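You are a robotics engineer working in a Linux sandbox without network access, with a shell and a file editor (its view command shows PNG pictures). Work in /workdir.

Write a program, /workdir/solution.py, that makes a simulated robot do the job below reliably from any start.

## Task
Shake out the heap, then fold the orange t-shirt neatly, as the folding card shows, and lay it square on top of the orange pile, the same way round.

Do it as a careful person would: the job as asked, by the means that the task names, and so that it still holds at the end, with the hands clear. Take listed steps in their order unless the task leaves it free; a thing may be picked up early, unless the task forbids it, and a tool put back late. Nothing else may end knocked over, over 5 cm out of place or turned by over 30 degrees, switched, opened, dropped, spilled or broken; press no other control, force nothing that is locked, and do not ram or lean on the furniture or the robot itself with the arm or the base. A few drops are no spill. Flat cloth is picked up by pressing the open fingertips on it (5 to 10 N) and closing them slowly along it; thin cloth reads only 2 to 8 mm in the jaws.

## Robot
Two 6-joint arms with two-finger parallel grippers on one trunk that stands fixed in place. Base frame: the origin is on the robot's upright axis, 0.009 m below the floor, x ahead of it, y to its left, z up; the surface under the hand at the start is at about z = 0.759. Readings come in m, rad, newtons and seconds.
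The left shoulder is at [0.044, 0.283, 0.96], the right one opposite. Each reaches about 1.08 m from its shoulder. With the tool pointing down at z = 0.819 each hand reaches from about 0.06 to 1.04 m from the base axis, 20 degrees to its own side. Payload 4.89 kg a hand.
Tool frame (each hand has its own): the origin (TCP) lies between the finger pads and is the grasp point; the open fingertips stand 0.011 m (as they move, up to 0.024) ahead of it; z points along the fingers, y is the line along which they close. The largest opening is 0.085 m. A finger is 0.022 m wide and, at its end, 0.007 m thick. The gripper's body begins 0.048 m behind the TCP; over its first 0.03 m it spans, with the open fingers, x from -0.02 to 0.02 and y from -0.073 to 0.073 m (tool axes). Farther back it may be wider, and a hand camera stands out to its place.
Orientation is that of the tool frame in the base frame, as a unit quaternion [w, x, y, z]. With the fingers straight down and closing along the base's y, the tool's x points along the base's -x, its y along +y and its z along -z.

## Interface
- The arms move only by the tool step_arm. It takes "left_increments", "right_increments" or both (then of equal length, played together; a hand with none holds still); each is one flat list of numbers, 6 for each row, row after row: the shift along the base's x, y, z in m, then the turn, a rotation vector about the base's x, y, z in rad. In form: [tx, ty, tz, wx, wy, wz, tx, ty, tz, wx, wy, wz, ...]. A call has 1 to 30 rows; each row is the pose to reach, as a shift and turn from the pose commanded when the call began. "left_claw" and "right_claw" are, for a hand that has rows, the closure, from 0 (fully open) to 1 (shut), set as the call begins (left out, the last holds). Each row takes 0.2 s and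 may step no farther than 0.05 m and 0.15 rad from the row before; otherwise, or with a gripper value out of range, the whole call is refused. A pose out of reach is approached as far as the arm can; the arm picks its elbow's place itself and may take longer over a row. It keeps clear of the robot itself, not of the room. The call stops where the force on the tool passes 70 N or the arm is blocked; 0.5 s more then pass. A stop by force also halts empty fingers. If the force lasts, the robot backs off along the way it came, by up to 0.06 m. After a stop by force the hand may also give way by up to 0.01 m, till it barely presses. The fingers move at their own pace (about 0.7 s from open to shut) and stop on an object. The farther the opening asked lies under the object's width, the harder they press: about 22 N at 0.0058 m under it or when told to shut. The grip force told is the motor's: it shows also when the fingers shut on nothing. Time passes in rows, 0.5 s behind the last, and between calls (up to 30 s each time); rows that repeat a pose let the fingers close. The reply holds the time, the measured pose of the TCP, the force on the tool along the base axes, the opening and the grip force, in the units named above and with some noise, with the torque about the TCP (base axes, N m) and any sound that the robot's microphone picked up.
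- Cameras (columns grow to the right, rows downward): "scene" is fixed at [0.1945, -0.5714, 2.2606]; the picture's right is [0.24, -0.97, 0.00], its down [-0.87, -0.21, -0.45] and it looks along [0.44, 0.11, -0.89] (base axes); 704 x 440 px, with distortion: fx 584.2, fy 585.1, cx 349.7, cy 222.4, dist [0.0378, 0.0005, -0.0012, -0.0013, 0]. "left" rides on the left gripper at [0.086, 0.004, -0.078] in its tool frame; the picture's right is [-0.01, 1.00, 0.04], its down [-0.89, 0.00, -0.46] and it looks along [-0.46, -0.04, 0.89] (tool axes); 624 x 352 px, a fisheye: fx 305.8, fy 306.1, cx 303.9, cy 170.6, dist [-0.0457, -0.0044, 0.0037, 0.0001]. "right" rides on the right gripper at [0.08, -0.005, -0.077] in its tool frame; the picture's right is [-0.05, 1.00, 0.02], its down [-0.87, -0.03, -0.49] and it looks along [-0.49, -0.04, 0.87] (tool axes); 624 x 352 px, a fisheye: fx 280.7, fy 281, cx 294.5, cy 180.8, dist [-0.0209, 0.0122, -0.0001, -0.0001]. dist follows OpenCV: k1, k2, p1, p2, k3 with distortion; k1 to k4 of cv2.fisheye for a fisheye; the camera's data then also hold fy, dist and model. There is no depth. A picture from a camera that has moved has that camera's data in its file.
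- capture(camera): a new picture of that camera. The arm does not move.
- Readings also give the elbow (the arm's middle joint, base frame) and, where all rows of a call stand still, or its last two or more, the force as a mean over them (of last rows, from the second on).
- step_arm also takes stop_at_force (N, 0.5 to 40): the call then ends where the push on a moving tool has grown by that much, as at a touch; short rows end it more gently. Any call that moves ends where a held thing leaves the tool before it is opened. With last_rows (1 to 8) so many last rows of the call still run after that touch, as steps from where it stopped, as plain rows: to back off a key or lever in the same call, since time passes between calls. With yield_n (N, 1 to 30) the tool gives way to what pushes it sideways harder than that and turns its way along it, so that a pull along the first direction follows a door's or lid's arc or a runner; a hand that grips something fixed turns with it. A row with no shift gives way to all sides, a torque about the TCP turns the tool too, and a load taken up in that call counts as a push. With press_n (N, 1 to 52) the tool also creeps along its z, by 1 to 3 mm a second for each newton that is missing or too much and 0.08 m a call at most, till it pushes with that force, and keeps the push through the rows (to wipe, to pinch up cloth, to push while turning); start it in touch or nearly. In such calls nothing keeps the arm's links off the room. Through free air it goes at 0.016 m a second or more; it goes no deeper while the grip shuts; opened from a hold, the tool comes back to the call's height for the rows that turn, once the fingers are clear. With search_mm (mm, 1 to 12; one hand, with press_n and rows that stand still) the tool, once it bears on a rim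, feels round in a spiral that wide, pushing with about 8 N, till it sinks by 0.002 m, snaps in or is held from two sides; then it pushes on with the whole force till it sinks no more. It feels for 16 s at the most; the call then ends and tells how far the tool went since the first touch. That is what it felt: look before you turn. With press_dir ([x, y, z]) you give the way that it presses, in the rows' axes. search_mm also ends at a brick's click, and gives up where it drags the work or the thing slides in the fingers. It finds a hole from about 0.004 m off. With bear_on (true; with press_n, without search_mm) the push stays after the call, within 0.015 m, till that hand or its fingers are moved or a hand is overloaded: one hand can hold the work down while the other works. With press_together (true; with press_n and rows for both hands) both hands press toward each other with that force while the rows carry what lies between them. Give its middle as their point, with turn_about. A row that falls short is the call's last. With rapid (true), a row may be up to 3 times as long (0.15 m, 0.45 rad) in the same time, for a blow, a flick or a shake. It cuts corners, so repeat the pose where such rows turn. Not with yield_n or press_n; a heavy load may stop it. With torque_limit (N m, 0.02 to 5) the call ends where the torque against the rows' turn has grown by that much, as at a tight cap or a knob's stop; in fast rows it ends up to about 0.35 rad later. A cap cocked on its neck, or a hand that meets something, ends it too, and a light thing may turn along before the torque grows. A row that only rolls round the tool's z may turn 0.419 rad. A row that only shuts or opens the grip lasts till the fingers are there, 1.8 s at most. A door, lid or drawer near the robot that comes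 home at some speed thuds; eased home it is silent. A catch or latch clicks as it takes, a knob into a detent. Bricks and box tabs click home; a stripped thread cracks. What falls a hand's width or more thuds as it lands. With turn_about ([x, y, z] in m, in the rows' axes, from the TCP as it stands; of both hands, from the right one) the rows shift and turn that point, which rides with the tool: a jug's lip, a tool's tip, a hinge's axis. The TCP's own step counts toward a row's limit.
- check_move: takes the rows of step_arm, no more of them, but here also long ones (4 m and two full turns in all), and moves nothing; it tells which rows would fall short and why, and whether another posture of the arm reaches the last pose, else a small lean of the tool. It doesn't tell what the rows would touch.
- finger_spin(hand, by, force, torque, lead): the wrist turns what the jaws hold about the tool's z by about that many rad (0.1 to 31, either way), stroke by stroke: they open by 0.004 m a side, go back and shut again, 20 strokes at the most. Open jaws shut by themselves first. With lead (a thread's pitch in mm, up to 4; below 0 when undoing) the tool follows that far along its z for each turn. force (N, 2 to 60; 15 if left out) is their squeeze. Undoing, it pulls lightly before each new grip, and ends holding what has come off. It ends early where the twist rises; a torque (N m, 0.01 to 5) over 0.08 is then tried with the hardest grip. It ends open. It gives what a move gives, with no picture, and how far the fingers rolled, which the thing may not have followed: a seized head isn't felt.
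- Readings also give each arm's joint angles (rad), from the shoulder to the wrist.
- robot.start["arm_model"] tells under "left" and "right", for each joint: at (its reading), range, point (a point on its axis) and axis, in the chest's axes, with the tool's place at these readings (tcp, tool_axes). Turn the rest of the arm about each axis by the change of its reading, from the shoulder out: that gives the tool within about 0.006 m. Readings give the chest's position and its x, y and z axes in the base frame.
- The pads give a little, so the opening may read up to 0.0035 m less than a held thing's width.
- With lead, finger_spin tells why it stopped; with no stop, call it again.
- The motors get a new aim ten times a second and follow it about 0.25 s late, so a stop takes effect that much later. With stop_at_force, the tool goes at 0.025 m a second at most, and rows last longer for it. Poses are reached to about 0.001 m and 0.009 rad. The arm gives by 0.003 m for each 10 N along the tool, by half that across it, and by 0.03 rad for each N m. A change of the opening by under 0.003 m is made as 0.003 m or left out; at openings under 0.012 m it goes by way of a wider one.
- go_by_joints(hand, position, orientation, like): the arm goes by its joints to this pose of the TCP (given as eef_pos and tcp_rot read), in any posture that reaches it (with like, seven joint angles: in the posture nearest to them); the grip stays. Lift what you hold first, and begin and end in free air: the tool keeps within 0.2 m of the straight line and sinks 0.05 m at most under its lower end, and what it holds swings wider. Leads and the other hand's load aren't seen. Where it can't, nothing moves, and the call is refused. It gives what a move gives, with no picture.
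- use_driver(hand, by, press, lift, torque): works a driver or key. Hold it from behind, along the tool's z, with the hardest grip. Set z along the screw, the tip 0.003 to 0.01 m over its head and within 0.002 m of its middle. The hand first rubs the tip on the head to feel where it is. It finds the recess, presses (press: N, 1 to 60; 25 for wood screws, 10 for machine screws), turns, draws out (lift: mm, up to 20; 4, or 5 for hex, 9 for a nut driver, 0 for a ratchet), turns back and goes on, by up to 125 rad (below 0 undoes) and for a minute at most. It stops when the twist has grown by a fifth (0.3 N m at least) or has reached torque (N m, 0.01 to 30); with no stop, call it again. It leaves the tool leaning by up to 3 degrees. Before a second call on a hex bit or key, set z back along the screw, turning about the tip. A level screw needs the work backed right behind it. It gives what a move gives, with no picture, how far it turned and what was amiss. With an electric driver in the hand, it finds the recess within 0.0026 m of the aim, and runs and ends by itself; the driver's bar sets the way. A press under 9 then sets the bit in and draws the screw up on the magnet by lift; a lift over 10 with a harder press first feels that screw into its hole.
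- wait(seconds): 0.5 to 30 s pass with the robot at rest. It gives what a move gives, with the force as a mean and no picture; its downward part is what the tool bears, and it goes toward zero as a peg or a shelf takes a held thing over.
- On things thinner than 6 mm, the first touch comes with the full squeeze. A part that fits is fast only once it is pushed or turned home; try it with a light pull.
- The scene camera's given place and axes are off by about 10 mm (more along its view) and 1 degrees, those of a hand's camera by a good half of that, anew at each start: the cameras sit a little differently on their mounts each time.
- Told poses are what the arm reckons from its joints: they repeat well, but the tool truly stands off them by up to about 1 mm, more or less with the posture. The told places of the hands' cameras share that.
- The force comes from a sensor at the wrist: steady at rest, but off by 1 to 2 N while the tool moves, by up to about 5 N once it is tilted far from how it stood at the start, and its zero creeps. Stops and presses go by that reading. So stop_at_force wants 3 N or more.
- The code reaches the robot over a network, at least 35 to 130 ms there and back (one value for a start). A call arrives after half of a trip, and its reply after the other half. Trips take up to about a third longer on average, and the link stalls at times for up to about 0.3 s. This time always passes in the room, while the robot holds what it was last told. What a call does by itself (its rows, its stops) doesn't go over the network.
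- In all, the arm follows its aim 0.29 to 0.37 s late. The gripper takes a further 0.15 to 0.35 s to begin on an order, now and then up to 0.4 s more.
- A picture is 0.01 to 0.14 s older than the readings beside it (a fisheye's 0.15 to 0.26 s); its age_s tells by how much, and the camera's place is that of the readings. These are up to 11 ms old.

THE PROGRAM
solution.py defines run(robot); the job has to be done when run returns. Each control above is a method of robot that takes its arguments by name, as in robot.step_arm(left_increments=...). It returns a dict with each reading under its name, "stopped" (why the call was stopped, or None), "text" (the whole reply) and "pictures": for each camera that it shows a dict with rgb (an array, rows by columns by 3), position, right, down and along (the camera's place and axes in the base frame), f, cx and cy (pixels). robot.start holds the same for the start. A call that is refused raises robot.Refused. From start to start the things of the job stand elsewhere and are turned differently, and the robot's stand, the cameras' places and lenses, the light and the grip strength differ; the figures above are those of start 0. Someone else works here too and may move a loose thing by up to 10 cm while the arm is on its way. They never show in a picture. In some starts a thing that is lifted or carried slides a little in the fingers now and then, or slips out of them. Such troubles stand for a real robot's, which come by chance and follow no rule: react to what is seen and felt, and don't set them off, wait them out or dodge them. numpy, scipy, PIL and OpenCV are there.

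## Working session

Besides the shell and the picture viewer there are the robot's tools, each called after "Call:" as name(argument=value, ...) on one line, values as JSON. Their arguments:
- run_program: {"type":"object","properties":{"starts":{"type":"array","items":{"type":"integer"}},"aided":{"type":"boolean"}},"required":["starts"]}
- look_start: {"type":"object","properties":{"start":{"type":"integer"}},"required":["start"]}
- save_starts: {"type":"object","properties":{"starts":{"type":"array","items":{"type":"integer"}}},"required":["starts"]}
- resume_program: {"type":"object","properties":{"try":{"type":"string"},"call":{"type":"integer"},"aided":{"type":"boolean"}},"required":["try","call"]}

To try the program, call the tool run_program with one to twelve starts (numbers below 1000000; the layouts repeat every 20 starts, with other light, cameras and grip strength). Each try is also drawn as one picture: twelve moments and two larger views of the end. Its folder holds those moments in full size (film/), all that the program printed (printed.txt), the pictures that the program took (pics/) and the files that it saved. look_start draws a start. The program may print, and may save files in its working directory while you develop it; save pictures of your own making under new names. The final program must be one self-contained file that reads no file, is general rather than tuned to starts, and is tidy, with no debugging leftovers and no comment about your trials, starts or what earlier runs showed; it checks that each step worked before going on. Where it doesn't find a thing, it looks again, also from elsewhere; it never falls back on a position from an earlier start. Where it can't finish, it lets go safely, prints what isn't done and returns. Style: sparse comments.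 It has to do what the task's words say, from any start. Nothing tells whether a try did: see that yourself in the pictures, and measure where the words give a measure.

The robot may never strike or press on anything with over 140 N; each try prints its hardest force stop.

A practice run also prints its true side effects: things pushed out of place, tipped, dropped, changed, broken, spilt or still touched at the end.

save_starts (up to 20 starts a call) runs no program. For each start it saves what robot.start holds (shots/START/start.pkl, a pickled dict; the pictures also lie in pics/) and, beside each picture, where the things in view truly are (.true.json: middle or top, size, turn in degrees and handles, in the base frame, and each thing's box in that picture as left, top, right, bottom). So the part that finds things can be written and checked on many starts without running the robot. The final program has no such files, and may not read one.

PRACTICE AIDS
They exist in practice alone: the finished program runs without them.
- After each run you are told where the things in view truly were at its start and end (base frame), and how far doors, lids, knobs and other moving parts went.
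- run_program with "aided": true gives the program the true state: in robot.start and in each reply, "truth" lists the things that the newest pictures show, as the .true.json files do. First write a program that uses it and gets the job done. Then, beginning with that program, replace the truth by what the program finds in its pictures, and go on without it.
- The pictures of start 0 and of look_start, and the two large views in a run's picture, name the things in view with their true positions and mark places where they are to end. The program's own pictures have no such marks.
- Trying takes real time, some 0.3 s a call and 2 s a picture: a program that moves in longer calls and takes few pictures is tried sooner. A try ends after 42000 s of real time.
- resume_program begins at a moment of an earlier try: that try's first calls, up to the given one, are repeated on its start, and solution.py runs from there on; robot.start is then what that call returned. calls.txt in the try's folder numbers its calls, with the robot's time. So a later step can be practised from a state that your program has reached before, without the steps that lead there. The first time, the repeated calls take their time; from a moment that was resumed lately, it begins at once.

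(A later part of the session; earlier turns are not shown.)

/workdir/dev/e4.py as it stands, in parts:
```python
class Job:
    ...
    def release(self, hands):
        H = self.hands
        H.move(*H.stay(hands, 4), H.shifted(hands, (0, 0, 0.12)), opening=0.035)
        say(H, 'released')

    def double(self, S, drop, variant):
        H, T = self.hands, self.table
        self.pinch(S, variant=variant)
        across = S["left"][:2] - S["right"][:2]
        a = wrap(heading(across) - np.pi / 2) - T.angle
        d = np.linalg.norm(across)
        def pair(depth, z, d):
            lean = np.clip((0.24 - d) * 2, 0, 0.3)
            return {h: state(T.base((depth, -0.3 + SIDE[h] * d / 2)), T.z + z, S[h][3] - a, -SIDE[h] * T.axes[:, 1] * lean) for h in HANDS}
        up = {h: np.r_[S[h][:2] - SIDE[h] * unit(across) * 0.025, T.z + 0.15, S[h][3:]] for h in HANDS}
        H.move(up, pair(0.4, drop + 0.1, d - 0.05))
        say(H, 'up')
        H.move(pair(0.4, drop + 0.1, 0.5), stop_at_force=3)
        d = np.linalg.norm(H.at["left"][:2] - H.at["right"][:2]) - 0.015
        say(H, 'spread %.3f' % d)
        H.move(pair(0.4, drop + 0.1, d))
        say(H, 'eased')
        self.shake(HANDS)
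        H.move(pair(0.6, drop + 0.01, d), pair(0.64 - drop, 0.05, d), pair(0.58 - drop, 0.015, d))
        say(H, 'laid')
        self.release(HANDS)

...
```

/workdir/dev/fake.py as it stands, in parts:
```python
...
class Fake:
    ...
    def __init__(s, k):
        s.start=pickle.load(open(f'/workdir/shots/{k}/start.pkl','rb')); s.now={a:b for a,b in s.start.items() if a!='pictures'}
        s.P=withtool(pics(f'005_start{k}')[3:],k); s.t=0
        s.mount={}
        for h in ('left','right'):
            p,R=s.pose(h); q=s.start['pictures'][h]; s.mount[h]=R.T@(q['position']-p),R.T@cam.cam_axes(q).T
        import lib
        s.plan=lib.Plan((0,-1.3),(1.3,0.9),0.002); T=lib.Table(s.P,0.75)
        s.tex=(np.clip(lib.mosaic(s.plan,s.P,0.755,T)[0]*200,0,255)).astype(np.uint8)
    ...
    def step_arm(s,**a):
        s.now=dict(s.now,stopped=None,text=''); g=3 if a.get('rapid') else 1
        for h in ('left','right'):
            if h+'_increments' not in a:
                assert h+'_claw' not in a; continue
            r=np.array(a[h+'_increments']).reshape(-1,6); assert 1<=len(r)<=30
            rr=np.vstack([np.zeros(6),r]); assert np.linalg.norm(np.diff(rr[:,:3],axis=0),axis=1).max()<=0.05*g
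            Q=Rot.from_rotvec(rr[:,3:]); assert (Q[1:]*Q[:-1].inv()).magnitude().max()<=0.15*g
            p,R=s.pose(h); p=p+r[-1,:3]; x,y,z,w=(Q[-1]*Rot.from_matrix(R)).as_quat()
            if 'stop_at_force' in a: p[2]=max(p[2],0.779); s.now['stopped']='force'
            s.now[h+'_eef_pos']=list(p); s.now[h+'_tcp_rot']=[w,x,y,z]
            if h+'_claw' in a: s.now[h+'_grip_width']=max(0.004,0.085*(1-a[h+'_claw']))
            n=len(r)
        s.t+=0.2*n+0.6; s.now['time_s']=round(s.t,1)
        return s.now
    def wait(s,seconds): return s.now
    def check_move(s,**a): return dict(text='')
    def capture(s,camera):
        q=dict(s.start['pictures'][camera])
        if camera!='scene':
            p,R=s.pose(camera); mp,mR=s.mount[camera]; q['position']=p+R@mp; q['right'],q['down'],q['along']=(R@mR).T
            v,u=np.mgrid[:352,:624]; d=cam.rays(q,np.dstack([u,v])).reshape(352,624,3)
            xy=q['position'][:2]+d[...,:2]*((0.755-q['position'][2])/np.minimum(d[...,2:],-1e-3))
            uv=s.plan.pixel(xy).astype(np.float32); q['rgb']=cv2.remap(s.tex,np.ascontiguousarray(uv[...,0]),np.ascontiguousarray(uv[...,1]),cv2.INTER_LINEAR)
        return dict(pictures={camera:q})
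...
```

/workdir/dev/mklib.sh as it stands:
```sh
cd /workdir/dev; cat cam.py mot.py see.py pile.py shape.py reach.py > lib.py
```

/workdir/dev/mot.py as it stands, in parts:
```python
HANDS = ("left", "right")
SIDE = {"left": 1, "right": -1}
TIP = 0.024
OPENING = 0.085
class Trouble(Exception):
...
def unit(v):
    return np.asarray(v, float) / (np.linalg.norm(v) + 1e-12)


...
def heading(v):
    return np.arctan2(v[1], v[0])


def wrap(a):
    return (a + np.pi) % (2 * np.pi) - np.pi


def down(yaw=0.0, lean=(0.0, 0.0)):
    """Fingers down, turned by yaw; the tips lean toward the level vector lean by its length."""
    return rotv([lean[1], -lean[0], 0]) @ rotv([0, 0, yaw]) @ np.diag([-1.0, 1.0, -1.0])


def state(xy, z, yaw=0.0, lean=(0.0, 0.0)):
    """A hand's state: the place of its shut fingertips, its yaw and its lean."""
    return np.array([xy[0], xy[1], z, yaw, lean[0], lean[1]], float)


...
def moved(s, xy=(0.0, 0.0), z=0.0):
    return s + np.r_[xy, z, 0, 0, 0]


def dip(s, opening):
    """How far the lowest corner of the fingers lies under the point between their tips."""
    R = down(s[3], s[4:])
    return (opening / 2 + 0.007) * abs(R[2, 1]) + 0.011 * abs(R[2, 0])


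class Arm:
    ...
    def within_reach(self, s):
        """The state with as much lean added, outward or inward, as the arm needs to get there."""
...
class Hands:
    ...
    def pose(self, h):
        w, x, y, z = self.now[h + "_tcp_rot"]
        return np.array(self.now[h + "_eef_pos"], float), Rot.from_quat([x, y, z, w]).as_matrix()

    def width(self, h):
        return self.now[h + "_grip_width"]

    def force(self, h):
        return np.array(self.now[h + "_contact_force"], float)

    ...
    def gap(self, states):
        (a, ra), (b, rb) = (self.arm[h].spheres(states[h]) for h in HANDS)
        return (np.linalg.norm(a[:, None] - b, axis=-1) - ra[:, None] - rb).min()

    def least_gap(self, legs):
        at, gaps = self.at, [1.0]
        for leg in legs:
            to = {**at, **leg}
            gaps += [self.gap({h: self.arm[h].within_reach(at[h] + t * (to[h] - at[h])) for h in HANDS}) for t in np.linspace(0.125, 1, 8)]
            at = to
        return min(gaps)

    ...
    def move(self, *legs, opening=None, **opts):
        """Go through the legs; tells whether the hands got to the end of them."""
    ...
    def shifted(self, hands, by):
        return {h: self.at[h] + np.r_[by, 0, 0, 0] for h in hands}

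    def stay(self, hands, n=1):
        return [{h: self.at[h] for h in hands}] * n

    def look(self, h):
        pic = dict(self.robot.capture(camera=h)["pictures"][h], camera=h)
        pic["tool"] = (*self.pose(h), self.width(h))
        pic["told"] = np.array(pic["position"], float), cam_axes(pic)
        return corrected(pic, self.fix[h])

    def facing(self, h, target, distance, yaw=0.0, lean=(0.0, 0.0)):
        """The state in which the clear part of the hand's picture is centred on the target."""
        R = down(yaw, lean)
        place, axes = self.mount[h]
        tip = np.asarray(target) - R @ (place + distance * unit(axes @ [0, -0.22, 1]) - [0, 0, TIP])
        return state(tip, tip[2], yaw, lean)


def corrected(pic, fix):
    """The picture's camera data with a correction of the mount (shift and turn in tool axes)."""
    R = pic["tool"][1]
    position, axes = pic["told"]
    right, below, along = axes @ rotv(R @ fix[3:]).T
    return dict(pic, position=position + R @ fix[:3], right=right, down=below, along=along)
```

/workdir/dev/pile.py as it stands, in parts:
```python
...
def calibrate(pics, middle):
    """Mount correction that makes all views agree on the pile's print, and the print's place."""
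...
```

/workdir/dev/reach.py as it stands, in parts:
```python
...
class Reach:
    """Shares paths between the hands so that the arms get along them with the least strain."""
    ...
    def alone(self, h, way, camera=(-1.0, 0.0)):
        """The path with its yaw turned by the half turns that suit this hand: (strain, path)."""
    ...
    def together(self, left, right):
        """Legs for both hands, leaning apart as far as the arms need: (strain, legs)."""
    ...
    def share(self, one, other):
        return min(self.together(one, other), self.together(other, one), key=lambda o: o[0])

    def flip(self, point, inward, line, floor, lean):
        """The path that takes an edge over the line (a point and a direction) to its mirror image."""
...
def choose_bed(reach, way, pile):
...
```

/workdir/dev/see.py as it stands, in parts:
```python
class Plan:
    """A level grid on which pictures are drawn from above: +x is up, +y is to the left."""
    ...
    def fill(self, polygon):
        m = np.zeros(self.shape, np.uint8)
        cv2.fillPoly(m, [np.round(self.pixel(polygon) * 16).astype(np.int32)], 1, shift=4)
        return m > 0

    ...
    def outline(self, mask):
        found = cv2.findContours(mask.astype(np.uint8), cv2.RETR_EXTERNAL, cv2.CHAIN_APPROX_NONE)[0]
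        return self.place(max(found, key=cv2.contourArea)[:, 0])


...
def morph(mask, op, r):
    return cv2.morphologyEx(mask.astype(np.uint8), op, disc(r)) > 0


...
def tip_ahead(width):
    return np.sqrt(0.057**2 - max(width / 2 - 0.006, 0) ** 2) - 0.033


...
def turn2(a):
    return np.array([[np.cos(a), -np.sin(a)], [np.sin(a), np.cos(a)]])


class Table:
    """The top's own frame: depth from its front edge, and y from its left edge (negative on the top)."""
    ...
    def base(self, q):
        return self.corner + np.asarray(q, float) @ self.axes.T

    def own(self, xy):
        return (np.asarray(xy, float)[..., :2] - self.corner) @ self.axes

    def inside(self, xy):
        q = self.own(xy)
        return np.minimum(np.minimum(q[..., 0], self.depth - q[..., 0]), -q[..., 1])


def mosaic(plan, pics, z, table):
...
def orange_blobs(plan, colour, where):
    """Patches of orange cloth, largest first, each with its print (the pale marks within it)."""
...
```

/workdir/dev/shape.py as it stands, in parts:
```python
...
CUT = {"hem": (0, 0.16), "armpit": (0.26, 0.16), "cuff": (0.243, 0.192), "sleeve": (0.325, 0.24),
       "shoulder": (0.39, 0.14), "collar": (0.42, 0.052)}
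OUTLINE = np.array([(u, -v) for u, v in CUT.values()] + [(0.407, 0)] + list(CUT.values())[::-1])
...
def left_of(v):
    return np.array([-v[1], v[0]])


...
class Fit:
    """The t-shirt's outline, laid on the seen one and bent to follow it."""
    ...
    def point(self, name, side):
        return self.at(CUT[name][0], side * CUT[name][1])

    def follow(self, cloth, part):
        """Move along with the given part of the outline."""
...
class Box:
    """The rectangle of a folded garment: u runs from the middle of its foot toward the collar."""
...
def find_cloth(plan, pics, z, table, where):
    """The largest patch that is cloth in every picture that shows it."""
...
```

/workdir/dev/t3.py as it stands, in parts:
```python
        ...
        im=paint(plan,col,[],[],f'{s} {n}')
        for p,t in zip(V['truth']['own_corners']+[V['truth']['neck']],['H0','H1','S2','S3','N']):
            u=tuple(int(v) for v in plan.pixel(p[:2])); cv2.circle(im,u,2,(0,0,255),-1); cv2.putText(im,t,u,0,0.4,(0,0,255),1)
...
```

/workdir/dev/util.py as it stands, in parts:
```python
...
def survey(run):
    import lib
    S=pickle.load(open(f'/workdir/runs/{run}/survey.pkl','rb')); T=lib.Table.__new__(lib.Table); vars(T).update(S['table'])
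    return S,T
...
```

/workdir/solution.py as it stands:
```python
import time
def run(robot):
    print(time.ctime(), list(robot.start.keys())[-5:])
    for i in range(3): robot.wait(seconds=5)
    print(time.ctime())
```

```bash
cd /workdir/dev && cat > dbg.py <<'E'


import time, pickle, traceback
np.set_printoptions(precision=3, suppress=True, linewidth=200)
T0 = time.time()
D = dict(n=0, truth=None, pile=None)
def note(*a):
    with open('notes.txt', 'a') as f:
        print(*a, file=f)
def truth(A, name='orange t-shirt'):
    for t in (A.now.get('truth') or []):
        if t['name'] == name:
            return t
def say(A, s):
    t = truth(A)
    extra = [l[:150] for l in A.now['text'].split('\n') if not l.startswith(('time_s', 'left_', 'right_', 'chest', 'head', 'left joints', 'right joints'))]
    note('==', s, 'real', round(time.time() - T0), 'sim', A.now['time_s'], *[x for h in HANDS for x in (h[0].upper(), A.pose(h)[0] + TIP * A.pose(h)[1][:, 2], A.width(h), A.force(h))], extra or '')
    if t and 'own_corners' in t:
        note('     own', np.array(t['own_corners']).tolist(), 'neck', t['neck'], 'open', t['lies_open'], 'top', t['top_z'])
def tag(name):
    D['n'] += 1
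    return f"v{D['n']:02d}_{name}"
def slim(pics):
    return [{k: v for k, v in p.items() if k != 'usable'} for p in pics]
def keep(J, name, pics, z, cloth):
    t = tag(name)
    say(J.hands, f'view {t} area {cloth and round(cloth.area, 4)} print {cloth and round(cloth.print * 1e6)}')
    pickle.dump(dict(pics=slim(pics), z=z, truth=truth(J.hands), all=J.hands.now.get('truth'), at=dict(J.hands.at)), open(t + '.pkl', 'wb'))
def snap(J, name, cams=HANDS):
    t = tag(name)
    for c in cams:
        cv2.imwrite(f'{t}_{c}.jpg', np.asarray(J.hands.robot.capture(camera=c)['pictures'][c]['rgb'], np.uint8)[..., ::-1])
def peek(J, name, target):
    H = J.hands
    d = unit(target[:2] - H.arm['left'].base[:2])
    far = max(0.33, np.linalg.norm(target[:2] - H.arm['left'].base[:2]) - 0.8)
    H.move({'left': H.facing('left', target, far, heading(d), 0.8 * d)})
    snap(J, name, ('left', 'right', 'scene'))
    H.move({'left': J.park['left']})
def variant(robot, table):
    heaps = {0: (0.8, -0.05), 1: (0.742, 0.011), 2: (0.776, -0.144), 3: (0.722, 0.014), 4: (0.737, 0.188), 5: (0.744, -0.053), 6: (0.809, -0.059), 7: (0.864, -0.165), 8: (0.706, 0.231), 9: (0.713, 0.055), 10: (0.773, -0.133), 11: (0.749, -0.07), 12: (0.706, 0.205), 13: (0.783, 0.036), 14: (0.783, -0.22), 15: (0.811, 0.252), 16: (0.807, 0.24), 17: (0.859, -0.137), 18: (0.864, -0.203), 19: (0.73, 0.12)}
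    c = [t['centre'][:2] for t in robot.start.get('truth') or [] if t['name'] == 'orange t-shirt'] or [robot.heap_hint]
    k = min(table, key=lambda k: np.linalg.norm(np.array(heaps[k]) - c[0]))
    note('layout', k, table[k])
    return table[k]
E
cat > job.py <<'E'


VARIANTS = {0: dict(w=0.024, on=0.005, lean=0.6, T=0), 1: dict(w=0.028, on=-0.005, lean=0.6, T=2), 7: dict(w=0.032, on=0.005, lean=0.6, T=0),
            12: dict(w=0.036, on=-0.005, lean=0.0, T=0), 14: dict(w=0.024, on=0.005, lean=0.0, T=2), 3: dict(w=0.018, on=0.005, lean=0.6, T=1)}
V = {}


class Job:
    def __init__(self, robot):
        self.hands = Hands(robot)

    def survey(self):
        H = self.hands
        pics = []
        for x, lean in ((0.36, -0.1), (0.54, 0.1)):
            H.move({"left": state((x, 0.27), 1.275, 0, (lean, 0)), "right": state((x, -0.35), 1.275, 0, (lean, 0))})
            pics += [H.look(h) for h in HANDS]
        self.table = T = Table(pics, 0.75)
        plan = Plan((0.15, -1.1), (1.15, 0.6), 0.004)
        colour, seen = mosaic(plan, pics, T.z + 0.03, T)
        blobs = orange_blobs(plan, colour, seen & (T.inside(plan.xy) > 0.01))
        pile = max(blobs, key=lambda b: b["print"])
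        self.around = max((b for b in blobs if b is not pile), key=lambda b: b["tone"])["middle"]
        H.robot.heap_hint = (truth(H) or {}).get('centre', self.around)[:2]
        V.update(variant(H.robot, VARIANTS))
        self.park = {"left": state((0.42, max(T.base((0.2, 0))[1] + 0.16, 0.25)), 1.0, -0.8),
                     "right": state((0.45, min(-0.4, T.base((0.2, -0.7))[1])), 1.1, 0.5)}
        spot = T.base((0.28, -0.45))
        H.move({"right": state(spot, 0.95, 0.5), "left": self.park["left"]}, {"right": state(spot, 0.782, 0.5)}, opening=0.02)
        H.move({"right": state(spot, 0.72, 0.5)}, stop_at_force=4)
        say(H, 'touch')
        z = H.pose("right")[0][2] - tip_ahead(0.02)
        H.move(H.shifted(["right"], (0, 0, 0.2)), opening=OPENING)
        self.table = T = Table(pics, z)
        middle, near = np.r_[pile["middle"], z + 0.037], []
        for distance, yaw, aside in [(0.55, 0, 0.2), (0.32, 0, 0), (0.35, -1.5, 0), (0.55, -1.5, 0), (0.55, 0, -0.1), (0.55, 1.5, 0), (0.35, 1.5, 0)]:
            H.move({"right": H.facing("right", middle + [0, aside, 0], distance, yaw)})
            near.append(H.look("right"))
        pickle.dump(dict(pics=slim(pics), calib=slim(near), z=T.z, pile=middle, table=vars(T), outline=plan.outline(pile["mask"])), open('survey.pkl', 'wb'))
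        H.fix["right"], self.pile_top, rms = calibrate(near, middle) or (np.zeros(6), middle[2], 1)
        close = Plan(middle[:2] - 0.17, middle[:2] + 0.17, 0.001)
        cloth = find_cloth(close, [corrected(near[i], H.fix["right"]) for i in (1, 2, 6)], self.pile_top - 0.005, T, True)
        self.pile = Box(cloth, cloth.middle - close.xy[cloth.pale].mean(0))
        self.reach = Reach(H, T)
        self.beds = {way: choose_bed(self.reach, way, self.pile) for way in (1, -1)}
        note('pile', self.pile.origin, self.pile.angle, self.pile.length, self.pile.width, self.pile_top - z, rms, 'beds', [(c, b.origin, heading(b.axes[:, 0])) for c, b in self.beds.values()])

    def travel(self, goal, opening=None):
        """Go to the goal by the order of moves that keeps the arms well apart."""
        H = self.hands
        goal = {**H.at, **goal}
        routes = [[goal]] + [[{h: goal[h]}, goal] for h in HANDS]
        routes += [[{h: self.park[h]}, {**goal, h: self.park[h]}, goal] for h in HANDS]
        enough = min(0.04, H.gap(H.at), H.gap({h: H.arm[h].within_reach(goal[h]) for h in HANDS})) - 0.005
        route = next((r for r in routes if H.least_gap(r) >= enough), None) or max(routes, key=H.least_gap)
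        if not H.move(*route, opening=opening):
            say(H, 'TRAVEL FAILED')
            raise Trouble("the way is blocked")

    def view(self, name, height=0.003):
        H, T = self.hands, self.table
        pics, cloth = [], None
        out = unit(self.around - H.arm["right"].base[:2])
        targets = [self.around - 0.12 * out, self.around + 0.12 * out]
        plan = Plan(self.around - 0.42, self.around + 0.42, 0.002)
        free = ~morph(plan.fill(self.pile.edge), cv2.MORPH_DILATE, 0.03 / plan.res)
        while targets and len(pics) < 5:
            self.travel({"left": self.park["left"], "right": H.facing("right", np.r_[targets.pop(0), T.z], 0.5, heading(out))}, OPENING)
            pics.append(H.look("right"))
            if not targets:
                cloth = find_cloth(plan, pics, T.z + height, T, free)
                if cloth and len(cloth.cut_off) > 5:
                    targets.append(cloth.cut_off[len(cloth.cut_off) // 2])
        keep(self, name, pics, T.z + height, cloth)
        if cloth is None:
            raise Trouble("the t-shirt is not in sight")
        self.around = cloth.middle
        return cloth

    def carry(self, *legs, **opts):
        if not self.hands.move(*legs, **opts):
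            say(self.hands, 'CARRY FAILED')
            raise Trouble("the t-shirt slipped or the way was blocked")

    def pinch(self, grips, toward=None, opening=None, thick=0.004):
        """Press the open fingertips on the cloth and close them. With a point to go toward, they start
        half an opening short and slide up, so that closing does not drag the rest of the cloth."""
        H = self.hands
        opening = opening or V['w']
        slide = {}
        for h, s in grips.items():
            closing = np.array([-np.sin(s[3]), np.cos(s[3])])
            slide[h] = np.zeros(2) if toward is None else closing * np.sign((toward - s[:2]) @ closing) * opening / 2
        start = {h: moved(s, -slide[h]) for h, s in grips.items()}
        over = lambda height: {h: moved(s, z=height + dip(H.arm[h].within_reach(s), opening)) for h, s in start.items()}
        self.travel({**self.park, **over(0.15)}, opening)
        for attempt in range(3):
            H.move(over(thick + 0.02), dict(over(thick), step=0.011), opening=opening)
            H.move(*[over(thick)] * 3, {h: moved(s, slide[h]) for h, s in over(thick).items()}, press_n=6 + 2 * attempt)
            say(H, 'press')
            H.move(*H.stay(start), press_n=6 + 2 * attempt, opening=0)
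            say(H, f'shut{attempt}')
            start = {h: moved(s, 0.006 * unit(self.around - s[:2])) for h, s in start.items() if H.width(h) < 0.002}
            if not start:
                return
            opening += 0.008
            H.move(H.shifted(start, (0, 0, 0.02)), opening=opening)
        raise Trouble("the fingers got no hold of the cloth")

    def put(self, legs, step, name):
        """Carry the cloth along the legs, let go, and stroke the held edge out flat."""
        H, opening = self.hands, 0.022
        hands = list(legs[-1])
        opening += max(0, max(H.width(h) for h in hands) - 0.006)
        last = {h: moved(s, z=dip(H.arm[h].within_reach(s), opening)) for h, s in legs[-1].items()}
        self.carry(*(dict(leg, step=step) for leg in legs[:-1] + [last]))
        say(H, 'laid')
        snap(self, name + '_held')
        away = {}
        for h, s in last.items():
            closing = np.array([-np.sin(s[3]), np.cos(s[3])])
            away[h] = closing * np.sign((s[:2] - legs[-2][h][:2]) @ closing)
        H.move(last, last, dict({h: moved(s, 0.04 * away[h]) for h, s in last.items()}, step=0.015),
               {h: moved(s, 0.045 * away[h], 0.13) for h, s in last.items()}, opening=opening)
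        say(H, 'released')

    def shake(self, hands):
        H = self.hands
        low, high = H.shifted(hands, (0, 0, -0.1)), H.shifted(hands, (0, 0, 0))
        self.carry(*[low, high] * 3, high, rapid=True)
        say(H, 'shaken')

    def draw_out(self, cloth):
        """Lift the cloth by one tip, shake it and lay it down in a line across the table."""
        H, R, bed = self.hands, self.reach, self.beds[1][1]
        options = []
        for tip in cloth.tips():
            closing = left_of(unit(tip - cloth.middle))
            grip = R.grip(cloth.spot(tip, closing, V['w'] / 2), 0, closing)
            for h in HANDS:
                strain, way = R.alone(h, [grip])
                options.append((strain - 20 * np.linalg.norm(tip - cloth.middle), h, way[0]))
        _, h, grip = min(options, key=lambda o: o[0])
        self.pinch({h: grip}, thick=0.008)
        at = lambda v, height: {h: state(bed.at(0.17, SIDE[h] * v), self.table.z + height, -SIDE[h] * 0.1)}
        self.carry(H.shifted([h], (0, 0, 0.15)), at(-0.1, 0.55))
        self.shake([h])
        self.put([at(-0.22, 0.45), at(0.16, 0.06), at(0.2, 0.012)], 0.047, 'line')
        self.around = bed.at(0.17, 0)

    def plan_lift(self, cloth, a, b, edge):
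        R, bed = self.reach, self.beds[1][1]
        inward = left_of(unit(b - a))
        inward = inward * np.sign((cloth.middle - a) @ inward + 1e-9)
        grips = [R.grip(cloth.spot(p, inward, V['w'] / 2 + (V['on'] if edge else 0)) + edge * inward * V['w'] / 2, 0, inward) for p in (a, b)]
        options = []
        for left, right in (grips, grips[::-1]):
            turn = wrap(heading(bed.axes[:, 1]) - heading(left - right))
            ends = [np.r_[s[:3], left[3] + turn, 0, 0] for s in bed.held(0.25, 0.5, 0.14)]
            strain, legs = R.together([left, ends[0]], [right, ends[1]])
            options.append((strain + 0.1 * abs(turn), legs))
        return min(options, key=lambda o: o[0])

    def held(self, bed, u, height, half, lean=0.0):
        """Both hands over the bed, with the yaws that are nearest to those they have."""
        legs = {}
        for h, s in zip(HANDS, bed.held(u, height, half, lean)):
            s[3] += np.pi * np.round((self.hands.at[h][3] - s[3]) / np.pi)
            legs[h] = s
        return legs

    def lift(self, legs, toward, thick):
        """Pinch with both hands, lift, and spread them until the cloth is taut; gives half their distance."""
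        H, bed = self.hands, self.beds[1][1]
        self.pinch(legs[0], toward, thick=thick)
        across = legs[0]["left"][:2] - legs[0]["right"][:2]
        slack = np.clip(np.linalg.norm(across) / 2 - 0.1, 0, 0.015)
        half = max(0.1, np.linalg.norm(across) / 2 - slack)
        self.carry({h: moved(legs[0][h], -SIDE[h] * slack * unit(across), 0.15) for h in HANDS},
                   {h: np.r_[s[:3], legs[1][h][3], 0, 0] for h, s in zip(HANDS, bed.held(0.25, 0.52, half))})
        say(H, 'up')
        H.move(self.held(bed, 0.25, 0.52, 0.26), stop_at_force=3)
        half = np.linalg.norm(H.at["left"][:2] - H.at["right"][:2]) / 2 - 0.006
        say(H, 'spread %.3f' % (2 * half))
        self.carry(self.held(bed, 0.25, 0.52, half))
        if min(H.width(h) for h in HANDS) < 0.0007:
            raise Trouble("the t-shirt slipped")
        return half

    def shake_out(self, legs, toward):
        bed = self.beds[1][1]
        half = self.lift(legs, toward, 0.006)
        self.shake(HANDS)
        drop = 0.33 if half > 0.19 else 0.4
        self.put([self.held(bed, drop + 0.06, drop + 0.02, half), self.held(bed, 0.08, 0.06, half), self.held(bed, 0.02, 0.008, half, V['lean'])], 0.047, 'wide')
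        self.around = bed.at(0.17, 0)

    def lay_by_hem(self, legs, toward):
        H, T = self.hands, self.table
        half = self.lift(legs, toward, 0.004)
        way, trial = 1, 0
        for k in range(7):
            bed = self.beds[way][1]
            kind = trial % 3
            if kind == 1:
                self.shake(HANDS)
            if kind == 2:
                self.carry(self.held(bed, 0.1, 0.47, half))
                self.carry(self.held(bed, 0.36, 0.5, half), self.held(bed, 0.2, 0.17, half, 0.3), rapid=True)
                self.carry(self.held(bed, 0.17, 0.17, half, 0.3))
            else:
                self.carry(self.held(bed, 0.49, 0.43, half), dict(self.held(bed, 0.17, 0.17, half, 0.3), step=0.035))
            pics = [H.look(h) for h in HANDS]
            plan = Plan(bed.at(0.3, 0) - 0.32, bed.at(0.3, 0) + 0.32, 0.003)
            cloth = find_cloth(plan, pics, T.z + 0.003, T, (plan.xy - bed.origin) @ bed.axes[:, 0] > 0.22)
            keep(self, f'half{kind}', pics, T.z + 0.003, cloth)
            t = truth(H)
            span = np.linalg.norm(np.subtract(*t['own_corners'][2:])) if t else 1
            note('TRIAL', kind, 'way', way, 'span', round(span, 3))
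            if k == 0 and cloth and cloth.print > 0.0008:
                way = -way
            else:
                trial += 1
                if trial >= 5 or (trial >= 2 and span > 0.425):
                    break
            self.carry(self.held(bed, 0.3, 0.52, half))
        self.put([self.held(bed, 0.07, 0.06, half, 0.3), self.held(bed, 0.02, 0.006, half, V['lean'])], 0.035, 'hem')
        self.around = bed.at(0.21, 0)

    def spread_out(self):
        """Work on the heap until the t-shirt lies flat and face down."""
        last, lifts = "line", 0
        for _ in range(8):
            cloth = self.view('after_' + last)
            if last == "hem":
                fit = Fit(cloth, 1.0)
                note('FIT', fit.miss, fit.rest)
                if fit.rest < 0.008 and cloth.area > 0.105 and cloth.print < 0.0008:
                    return cloth, fit
            if time.time() - T0 > 3300:
                break
            hems = cloth.hems(2 * CUT["hem"][1])
            note('hems', [round(h[0], 1) for h in hems[:3]])
            try:
                if hems and hems[0][0] < 4:
                    strain, legs = self.plan_lift(cloth, *hems[0][1:], True)
                    note('hem strain', strain)
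                    if strain < 2.5:
                        last = "hem"
                        self.lay_by_hem(legs, cloth.middle)
                        continue
                if last == "line":
                    strain, legs = self.plan_lift(cloth, *cloth.ends(), False)
                    toward = None
                else:
                    tips, options, toward = cloth.tips(), [], cloth.middle
                    for a, b in zip(tips, np.roll(tips, 1, 0)):
                        strain, legs = self.plan_lift(cloth, a, b, True)
                        options.append((strain + 8 * abs(np.linalg.norm(a - b) - 0.31) - self.table.own(a + b)[0], strain, legs))
                    _, strain, legs = min(options, key=lambda o: o[0])
                note('strain', strain)
                if strain < 1.5 and (last == "line" or (cloth.area > 0.05 and lifts < 3)):
                    last, lifts = "lift", lifts + 1
                    self.shake_out(legs, toward)
                else:
                    last, lifts = "line", 0
                    self.draw_out(cloth)
            except Trouble as e:
                note('TROUBLE', e)
                last = "slip"
                self.let_go()
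        raise Trouble("the t-shirt does not lie flat")

    def let_go(self):
        H = self.hands
        holding = [h for h in HANDS if 0.0007 < H.width(h) < 0.016]
        if holding:
            H.move({h: np.r_[H.at[h][:2], min(H.at[h][2], self.table.z + 0.12), H.at[h][3:]] for h in holding})
        H.move(*H.stay(HANDS, 2), {h: np.r_[H.at[h][:2], max(H.at[h][2], self.table.z + 0.25), H.at[h][3:]] for h in HANDS}, opening=0.04)

    def fold(self, cloth, grips, line, floor, name, thick=0.004):
        R = self.reach
        ways = [R.flip(cloth.spot(p, inward, V['w'] / 2 + V['on']) + inward * V['w'] / 2, inward, line, floor, V['lean']) for p, inward in grips]
        strain, legs = R.share(*ways)
        note('fold', name, strain, legs[0], legs[-1], 'line', line)
        self.pinch(legs[0], cloth.middle, thick=thick)
        self.put(legs[1:], 0.02, name)

    def fold_up(self, cloth, fit):
        half = self.pile.width / 2
        for side, floor in ((-1, 0.01), (1, 0.013)):
            a, b = fit.at(0.02, side * (half - 0.005)), fit.at(0.4, side * (half + 0.005))
            along = unit(b - a)
            inward = -side * left_of(along)
            grips = [(fit.point("hem", side), inward), (fit.point("sleeve", side), turn2(side * 0.5) @ inward)]
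            self.fold(cloth, grips, (a, along), floor, f'side{side}')
            cloth = self.view(f'side{side}', 0.004)
            u, v = fit.model.T
            note('follow', fit.follow(cloth, (np.abs(v) < half - 0.02) | ((side < 0) & (v > 0))))
        box = Box(cloth, fit.axes[:, 0])
        note('STRIP', box.length, box.width, box.excess, box.fill)
        grips = [(box.at(0, s * 0.05), box.axes[:, 0]) for s in (1, -1)]
        self.fold(cloth, grips, (box.at(box.length - self.pile.length - 0.003, 0), box.axes[:, 1]), 0.02, 'hemfold', 0.007)
        self.around = box.at(0.3, 0)
        cloth = self.view('packet', 0.008)
        box = Box(cloth, box.axes[:, 0])
        note('PACKET', box.length, box.width, box.excess, box.fill)
        return cloth, box

    def stack(self, cloth, box):
        H, R, pile = self.hands, self.reach, self.pile
        opening = 0.03 if V['T'] == 1 else 0.045
        g = np.array([0.03, box.width / 2 - 0.027]) if V['T'] == 2 else np.array([0.04 if V['T'] == 1 else 0.033, 0])
        n = unit([box.length / 2, 0] - g)
        hang = np.abs(n) @ [box.length / 2, box.width / 2] + np.linalg.norm([box.length / 2, 0] - g)
        first = R.grip(box.at(*g), 0, box.axes @ n)
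        end, out = pile.at(g[0] + (pile.length - box.length) / 2, -g[1]), pile.axes @ (n * [1, -1])
        top = self.pile_top - self.table.z
        options = []
        for turn in wrap(heading(out) - heading(box.axes @ n)) + np.array([-np.pi, np.pi]):
            lay = [R.grip(end + out * d, top + height, out, lean) for d, height, lean in
                   ((hang + 0.03, hang + 0.04, 0), (hang + 0.025, hang, 0), (0.05, 0.055, V['lean'] / 2), (0, 0.016, V['lean']))]
            way = [first, moved(first, 0.7 * hang * box.axes @ n, 0.75 * hang), moved(first, 0.8 * hang * box.axes @ n, top + hang + 0.04)]
            options.append(R.alone("right", way + [np.r_[s[:3], first[3] + turn, s[4:]] for s in lay]))
        strain, way = min(options, key=lambda o: o[0])
        note('stack', strain, way)
        legs = [{"right": s} for s in way]
        self.pinch(legs[0], box.middle, opening, 0.012)
        self.carry(*(dict(leg, step=0.03) for leg in legs[1:3]))
        say(H, 'up')
        peek(self, 'hang', H.at['right'][:3] - [0, 0, 0.09])
        self.carry(legs[3])
        snap(self, 'over', ('right', 'scene'))
        self.put(legs[4:], 0.02, 'stack')
        pics = []
        for yaw, aside in ((0, 0), (1.5, 0)):
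            self.travel({"right": H.facing("right", np.r_[pile.middle, self.pile_top], 0.38, yaw)}, OPENING)
            pics.append(H.look("right"))
        keep(self, 'placed', pics, self.pile_top + 0.008, None)
        self.travel({"right": H.facing("right", np.r_[pile.middle, self.pile_top], 0.3, -1.5, (0, -0.7))})
        snap(self, 'side', ('right', 'scene'))


def run(robot):
    J = Job(robot)
    try:
        J.survey()
        J.stack(*J.fold_up(*J.spread_out()))
    except Exception:
        note(traceback.format_exc())
        print(traceback.format_exc()[-300:])
E
sed -i 's/H.robot.heap_hint = /D["hint"] = /' job.py; sed -i 's/\[robot.heap_hint\]/[D["hint"]]/' dbg.py
cat > b.sh <<'E'
cd /workdir/dev; ./mk.sh cam.py mot.py see.py pile.py shape.py reach.py dbg.py job.py; sh mklib.sh
E
python3 - <<'E'
s=open('/workdir/dev/fake.py').read()
s=s.replace('''    def wait(s,seconds)''','''    def stage(s):
        import lib
        s.n+=1; T=s.T
        q=T.own(s.plan.xy); free=(q[...,0]>0.01)&(q[...,0]<T.depth-0.01)&(q[...,1]<-0.005)&(q[...,1]>-0.58)
        s.tex[free]=200
        O=lib.OUTLINE.copy()
        if s.n==1: O=O*[-1,1]+[0.32,0]; O[:,0]=np.maximum(O[:,0],0)
        if s.n>=3: O[:,1]=np.maximum(O[:,1],-0.088)
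        if s.n>=4: O[:,1]=np.minimum(O[:,1],0.088)
        if s.n>=5: O[:,0]=np.maximum(O[:,0],0.2)
        if s.n<6: s.tex[s.plan.fill(T.base(O+[0.1,-0.27]))]=(180,100,30)
    def wait(s,seconds)''')
s=s.replace("T=lib.Table(s.P,0.75)","s.T=T=lib.Table(s.P,0.75); s.n=0")
s=s.replace("        s.now=dict(s.now,stopped=None,text='');","        if any(s.now[h+'_grip_width']<0.005 and a.get(h+'_claw',1)<0.9 for h in ('left','right')): s.stage()\n        s.now=dict(s.now,stopped=None,text='');")
s=s.replace("            if 'stop_at_force' in a: p[2]","            if 'stop_at_force' in a and p[2]>1: p=p-0.85*r[-1,:3]\n            if 'stop_at_force' in a: p[2]")
open('/workdir/dev/fake.py','w').write(s)
E
sh b.sh; for k in 0 14 12; do python3 fake.py $k; grep -v "^==" /tmp/fake/notes.txt | cut -c1-220; done
```

```text
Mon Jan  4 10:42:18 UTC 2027
sim 179.60000000000002
layout 0 {'w': 0.024, 'on': 0.005, 'lean': 0.6, 'T': 0}
pile [ 0.58  -0.492] -0.883708556059953 0.22424156551641306 0.18502966239395846 0.03365734573962198 0.0004461748261909059 beds [(np.float64(0.4413535411571406), array([ 0.389, -0.145]), np.float64(0.06981317007977318)), 
hems []
strain 0.08499491532868134
hems [np.float64(1.1), np.float64(9.4), np.float64(11.5)]
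hem strain 0.0006389568225259268
TRIAL 0 way 1 span 1
TRIAL 1 way 1 span 1
FIT 0.007427927797928835 0.002398133563625707
fold side-1 0.19729919964970333 {'left': array([ 0.378, -0.263,  0.755,  0.037,  0.   ,  0.   ]), 'right': array([ 0.712, -0.316,  0.755, -0.463,  0.   ,  0.   ])} {'left': array([ 0.375, -0.166,  0.765,  0.037,  0.022, 
follow 0.0018913539181695908
fold side1 0.006265246575908223 {'left': array([ 0.676,  0.114,  0.755, -2.555,  0.   ,  0.   ]), 'right': array([0.357, 0.01 , 0.755, 0.087, 0.   , 0.   ])} {'left': array([ 0.698, -0.129,  0.768, -3.555,  0.241,  0.549
follow 0.0021218127688058938
STRIP 0.425555814420434 0.18139391350461448 0.005492207531081594 1.0123685114722274
fold hemfold 0.2857182564904457 {'left': array([ 0.38 , -0.078,  0.755, -1.513,  0.007, -0.08 ]), 'right': array([ 0.388, -0.176,  0.755,  1.628, -0.007,  0.08 ])} {'left': array([ 0.722, -0.058,  0.775, -1.513, -0.596, 
PACKET 0.21336705224127284 0.17933288587690727 0.004836570917730931 1.0032477433074656
stack 0.0943465543779132 [[ 0.594 -0.11   0.755 -1.514  0.     0.   ]
 [ 0.72  -0.103  0.89  -1.514  0.     0.   ]
 [ 0.738 -0.102  1.009 -1.514  0.     0.   ]
 [ 0.738 -0.684  1.009  0.687  0.     0.   ]
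 [ 0.735 -0.68   0.969  0.687  0.     0.   ]
 [ 0.636 -0.56   0.844  0.687  0.19  -0.232]
 [ 0.604 -0.521  0.805  0.687  0.381 -0.464]]
sim 182.60000000000005
layout 14 {'w': 0.024, 'on': 0.005, 'lean': 0.0, 'T': 2}
pile [ 0.413 -0.915] 0.641959856911053 0.2221185606934534 0.19615080506838822 0.03365749772352433 0.0004920697438891249 beds [(np.float64(1.454249723592286), array([ 0.347, -0.305]), np.float64(-0.06981317007977317)), (n
hems []
strain 0.043661154765992465
hems [np.float64(1.6), np.float64(10.7), np.float64(10.9)]
hem strain 0.017767467627532518
TRIAL 0 way 1 span 1
TRIAL 1 way 1 span 1
FIT 0.00898873392921826 0.0024042580141856616
fold side-1 2.48627880353094 {'left': array([ 0.352, -0.516,  0.755,  0.058,  0.   ,  0.   ]), 'right': array([ 0.682, -0.567,  0.755, -0.442,  0.   ,  0.   ])} {'left': array([ 0.346, -0.426,  0.765,  0.058,  0.   ,  0.
follow 0.0020657166818390587
fold side1 0.06720517836107191 {'left': array([ 0.631, -0.121,  0.755, -2.53 ,  0.   ,  0.   ]), 'right': array([ 0.321, -0.235,  0.755,  0.111,  0.   ,  0.   ])} {'left': array([ 0.658, -0.362,  0.768, -3.53 ,  0.   ,  
follow 0.0019931822627374494
STRIP 0.4240284539572691 0.18428911224846156 0.005856277943722343 1.0060935414643493
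fold hemfold 0.2866230592776335 {'left': array([ 0.347, -0.321,  0.755, -1.47 ,  0.018, -0.159]), 'right': array([ 0.359, -0.425,  0.755,  1.671, -0.018,  0.159])} {'left': array([ 0.687, -0.286,  0.775, -1.47 ,  0.   , 
PACKET 0.21335339916322604 0.18327231699052543 0.005792783134610735 1.001182253269358
stack 0.043558710870685184 [[ 0.551 -0.286  0.755  0.971  0.     0.   ]
 [ 0.69  -0.381  0.936  0.971  0.     0.   ]
 [ 0.71  -0.395  1.07   0.971  0.     0.   ]
 [ 0.541 -0.682  1.07  -0.228  0.     0.   ]
 [ 0.539 -0.687  1.03  -0.228  0.     0.   ]
 [ 0.491 -0.897  0.844 -0.228  0.     0.   ]
 [ 0.479 -0.946  0.805 -0.228  0.     0.   ]]
sim 181.79999999999998
layout 12 {'w': 0.036, 'on': -0.005, 'lean': 0.0, 'T': 0}
pile [ 0.365 -0.297] -0.4630842323666263 0.2162380157294158 0.18634497056911467 0.03365669828694595 0.000413396909449121 beds [(np.float64(0.18048520184187655), array([0.343, 0.058]), np.float64(-0.12217304763960306)), (
hems []
strain 0.04435512037468203
hems [np.float64(1.7), np.float64(10.8), np.float64(11.4)]
hem strain 0.017310391531545434
TRIAL 0 way 1 span 1
TRIAL 1 way 1 span 1
FIT 0.006614490288565207 0.002487401128289413
fold side-1 0.19661716462476292 {'left': array([ 0.321, -0.001,  0.755,  0.001,  0.   ,  0.   ]), 'right': array([ 0.662, -0.063,  0.755, -0.499,  0.   ,  0.   ])} {'left': array([0.321, 0.083, 0.765, 0.001, 0.   , 0.   
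follow 0.005588856572960687
fold side1 0.19862855729181642 {'left': array([0.629, 0.357, 0.755, 0.577, 0.   , 0.   ]), 'right': array([0.308, 0.258, 0.755, 0.077, 0.   , 0.   ])} {'left': array([ 0.647,  0.12 ,  0.768, -0.423,  0.   ,  0.   ]), 'ri
follow 0.00283198557215772
STRIP 0.42446803321656185 0.17280818811666318 0.011826024998264684 1.0283627028635771
fold hemfold 0.200008332446577 {'left': array([ 0.332,  0.176,  0.755, -1.529,  0.003, -0.08 ]), 'right': array([ 0.336,  0.076,  0.755,  1.612, -0.003,  0.08 ])} {'left': array([ 0.678,  0.19 ,  0.775, -1.529,  0.003, -
PACKET 0.2086918334289074 0.17194079472401502 0.009119679214283971 1.014083699308556
stack 0.09699997729437389 [[ 0.543  0.137  0.755 -1.541  0.     0.   ]
 [ 0.666  0.141  0.887 -1.541  0.     0.   ]
 [ 0.684  0.141  1.004 -1.541  0.     0.   ]
 [ 0.582 -0.406  1.004  1.108  0.     0.   ]
 [ 0.577 -0.403  0.964  1.108  0.     0.   ]
 [ 0.442 -0.336  0.844  1.108  0.     0.   ]
 [ 0.398 -0.314  0.805  1.108  0.     0.   ]]
```

```bash
cd /workdir/dev && sed -i 's/far = max(0.33,/far = max(0.42,/' dbg.py && sh b.sh && python3 fake.py 7 && python3 fake.py 1
```

```text
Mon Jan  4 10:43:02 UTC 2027
sim 181.00000000000009
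sim 180.8
```

Call:
run_program(starts=[20,21,27,32,34,23], aided=true)

```text
start 20: the program ran to its end; ended at 315 s after 162 calls; force stops 0; side effects: none; picture: runs/009_start20/film.png
truly, at the start (base frame, m): orange t-shirt middle [0.8, -0.05, 0.791], its own corners (two of the hem, then the upper outer ends) [[0.872, -0.017, 0.761], [0.807, -0.051, 0.761], [0.718, 0.024, 0.76], [0.879, -0.102, 0.76]], the middle of its top edge [0.713, -0.06, 0.764], 20% lying open; folded orange t-shirt middle [0.644, -0.574, 0.789]; folded orange t-shirt middle [0.644, -0.574, 0.769]
truly, at the end (base frame, m): orange t-shirt middle [0.653, -0.578, 0.817], its own corners (two of the hem, then the upper outer ends) [[0.733, -0.626, 0.806], [0.693, -0.651, 0.815], [0.684, -0.566, 0.815], [0.642, -0.622, 0.831]], the middle of its top edge [0.724, -0.663, 0.795], 26% lying open; folded orange t-shirt middle [0.644, -0.574, 0.789]; folded orange t-shirt middle [0.644, -0.574, 0.769]
truly, parts that move: light switch rocker turns from -7 (shut) to 7 (open) degrees: 7 at the start, 7 to 7 on the way, 7 at the end

start 21: the program ran to its end; ended at 267 s after 150 calls; force stops 0; side effects: none; picture: runs/009_start21/film.png
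truly, at the start (base frame, m): orange t-shirt middle [0.742, 0.011, 0.79], its own corners (two of the hem, then the upper outer ends) [[0.82, -0.002, 0.76], [0.748, 0.006, 0.76], [0.716, 0.118, 0.759], [0.778, -0.076, 0.759]], the middle of its top edge [0.666, 0.052, 0.763], 20% lying open; folded orange t-shirt middle [0.441, -0.507, 0.788]; folded orange t-shirt middle [0.441, -0.507, 0.768]; light switch rocker middle [1.002, 0.005, 1.201], turned to 7.0 degrees (shut -7.0, open 7.0)
truly, at the end (base frame, m): orange t-shirt middle [0.434, -0.468, 0.809], its own corners (two of the hem, then the upper outer ends) [[0.545, -0.4, 0.768], [0.518, -0.469, 0.806], [0.443, -0.489, 0.821], [0.482, -0.395, 0.759]], the middle of its top edge [0.516, -0.424, 0.814], 23% lying open; folded orange t-shirt middle [0.441, -0.507, 0.788]; folded orange t-shirt middle [0.441, -0.507, 0.768]; red drape middle [0.389, -0.775, 0.777], its own corners [[0.356, -0.759, 0.759], [0.31, -0.827, 0.776], [0.462, -0.833, 0.759], [0.411, -0.686, 0.759]], 28% lying open
truly, parts that move: light switch rocker turns from -7 (shut) to 7 (open) degrees: 7 at the start, 7 to 7 on the way, 7 at the end

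start 27: the program ran to its end; ended at 79 s after 40 calls; force stops 0; side effects: none; picture: runs/009_start27/film.png
truly, at the start (base frame, m): orange t-shirt middle [0.864, -0.165, 0.772], its own corners (two of the hem, then the upper outer ends) [[0.939, -0.19, 0.741], [0.869, -0.171, 0.741], [0.855, -0.055, 0.741], [0.886, -0.256, 0.741]], the middle of its top edge [0.794, -0.112, 0.745], 20% lying open
truly, at the end (base frame, m): orange t-shirt middle [0.406, -0.226, 0.748], its own corners (two of the hem, then the upper outer ends) [[0.579, -0.389, 0.746], [0.598, -0.088, 0.753], [0.348, 0.011, 0.754], [0.309, -0.432, 0.749]], the middle of its top edge [0.424, -0.223, 0.742], 66% lying open; folded orange t-shirt middle [0.586, -0.693, 0.77]; folded orange t-shirt middle [0.586, -0.693, 0.75]
truly, parts that move: light switch rocker turns from -7 (shut) to 7 (open) degrees: 7 at the start, 7 to 7 on the way, 7 at the end; door lever turns from 0 (shut) to 40 (open) degrees: -0 at the start, -0 to -0 on the way, -0 at the end
rgets.pop(0), T.z], 0.5, heading(out))}, OPENING)
    ~~~~~~~~~~~^^^^^^^^^^^^^^^^^^^^^^^^^^^^^^^^^^^^^^^^^^^^^^^^^^^^^^^^^^^^^^^^^^^^^^^^^^^^^^^^^^^^^^^^^^^^^^^^^^^^^^^^^^^^^^^^^
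  File "solution.py", line 915, in travel
    raise Trouble("the way is blocked")
<run_path>.Trouble: the way is blocked

start 32: the program ran to its end; ended at 251 s after 143 calls; force stops 0; side effects: none; picture: runs/009_start32/film.png
truly, at the start (base frame, m): orange t-shirt middle [0.706, 0.205, 0.784], its own corners (two of the hem, then the upper outer ends) [[0.783, 0.186, 0.754], [0.712, 0.2, 0.754], [0.689, 0.314, 0.754], [0.735, 0.116, 0.754]], the middle of its top edge [0.633, 0.252, 0.758], 20% lying open; folded orange t-shirt middle [0.456, -0.358, 0.783]; folded orange t-shirt middle [0.456, -0.358, 0.763]
truly, at the end (base frame, m): orange t-shirt middle [0.472, -0.362, 0.811], its own corners (two of the hem, then the upper outer ends) [[0.546, -0.339, 0.813], [0.512, -0.439, 0.801], [0.477, -0.402, 0.814], [0.485, -0.375, 0.821]], the middle of its top edge [0.551, -0.419, 0.793], 26% lying open; folded orange t-shirt middle [0.456, -0.358, 0.782]; folded orange t-shirt middle [0.456, -0.358, 0.762]
truly, parts that move: light switch rocker turns from -7 (shut) to 7 (open) degrees: 7 at the start, 7 to 7 on the way, 7 at the end; door lever turns from 0 (shut) to 40 (open) degrees: -0 at the start, -0 to -0 on the way, -0 at the end

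start 34: the program ran to its end; ended at 283 s after 154 calls; force stops 0; side effects: none; picture: runs/009_start34/film.png
truly, at the start (base frame, m): orange t-shirt middle [0.783, -0.22, 0.779], its own corners (two of the hem, then the upper outer ends) [[0.861, -0.23, 0.749], [0.789, -0.225, 0.749], [0.751, -0.115, 0.749], [0.823, -0.306, 0.749]], the middle of its top edge [0.704, -0.184, 0.753], 20% lying open; folded orange t-shirt middle [0.511, -0.823, 0.777]
truly, at the end (base frame, m): orange t-shirt middle [0.481, -0.798, 0.793], its own corners (two of the hem, then the upper outer ends) [[0.511, -0.696, 0.749], [0.574, -0.826, 0.803], [0.478, -0.803, 0.809], [0.418, -0.725, 0.748]], the middle of its top edge [0.583, -0.728, 0.789], 33% lying open; folded orange t-shirt middle [0.51, -0.826, 0.776]; folded orange t-shirt middle [0.511, -0.824, 0.757]; red drape middle [0.494, -1.098, 0.766], its own corners [[0.459, -1.086, 0.748], [0.422, -1.16, 0.765], [0.573, -1.147, 0.748], [0.505, -1.007, 0.748]], 28% lying open
truly, parts that move: light switch rocker turns from -7 (shut) to 7 (open) degrees: 7 at the start, 7 to 7 on the way, 7 at the end; door lever turns from 0 (shut) to 40 (open) degrees: -0 at the start, -0 to -0 on the way, -0 at the end

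start 23: the program ran to its end; ended at 298 s after 154 calls; force stops 0; side effects: none; picture: runs/009_start23/film.png
truly, at the start (base frame, m): orange t-shirt middle [0.722, 0.014, 0.785], its own corners (two of the hem, then the upper outer ends) [[0.801, 0.004, 0.755], [0.728, 0.009, 0.755], [0.692, 0.12, 0.755], [0.762, -0.072, 0.755]], the middle of its top edge [0.644, 0.051, 0.759], 20% lying open; door lever middle [1.015, 0.405, 1.024], turned to -0.0 degrees (shut 0.0, open 40.0)
truly, at the end (base frame, m): orange t-shirt middle [0.573, -0.537, 0.808], its own corners (two of the hem, then the upper outer ends) [[0.596, -0.452, 0.772], [0.58, -0.564, 0.795], [0.665, -0.598, 0.758], [0.613, -0.518, 0.775]], the middle of its top edge [0.618, -0.485, 0.755], 23% lying open; folded orange t-shirt middle [0.514, -0.572, 0.783]; folded orange t-shirt middle [0.516, -0.571, 0.763]
truly, parts that move: door lever turns from 0 (shut) to 40 (open) degrees: -0 at the start, -0 to -0 on the way, -0 at the end; light switch rocker turns from -7 (shut) to 7 (open) degrees: 7 at the start, 7 to 7 on the way, 7 at the end
```

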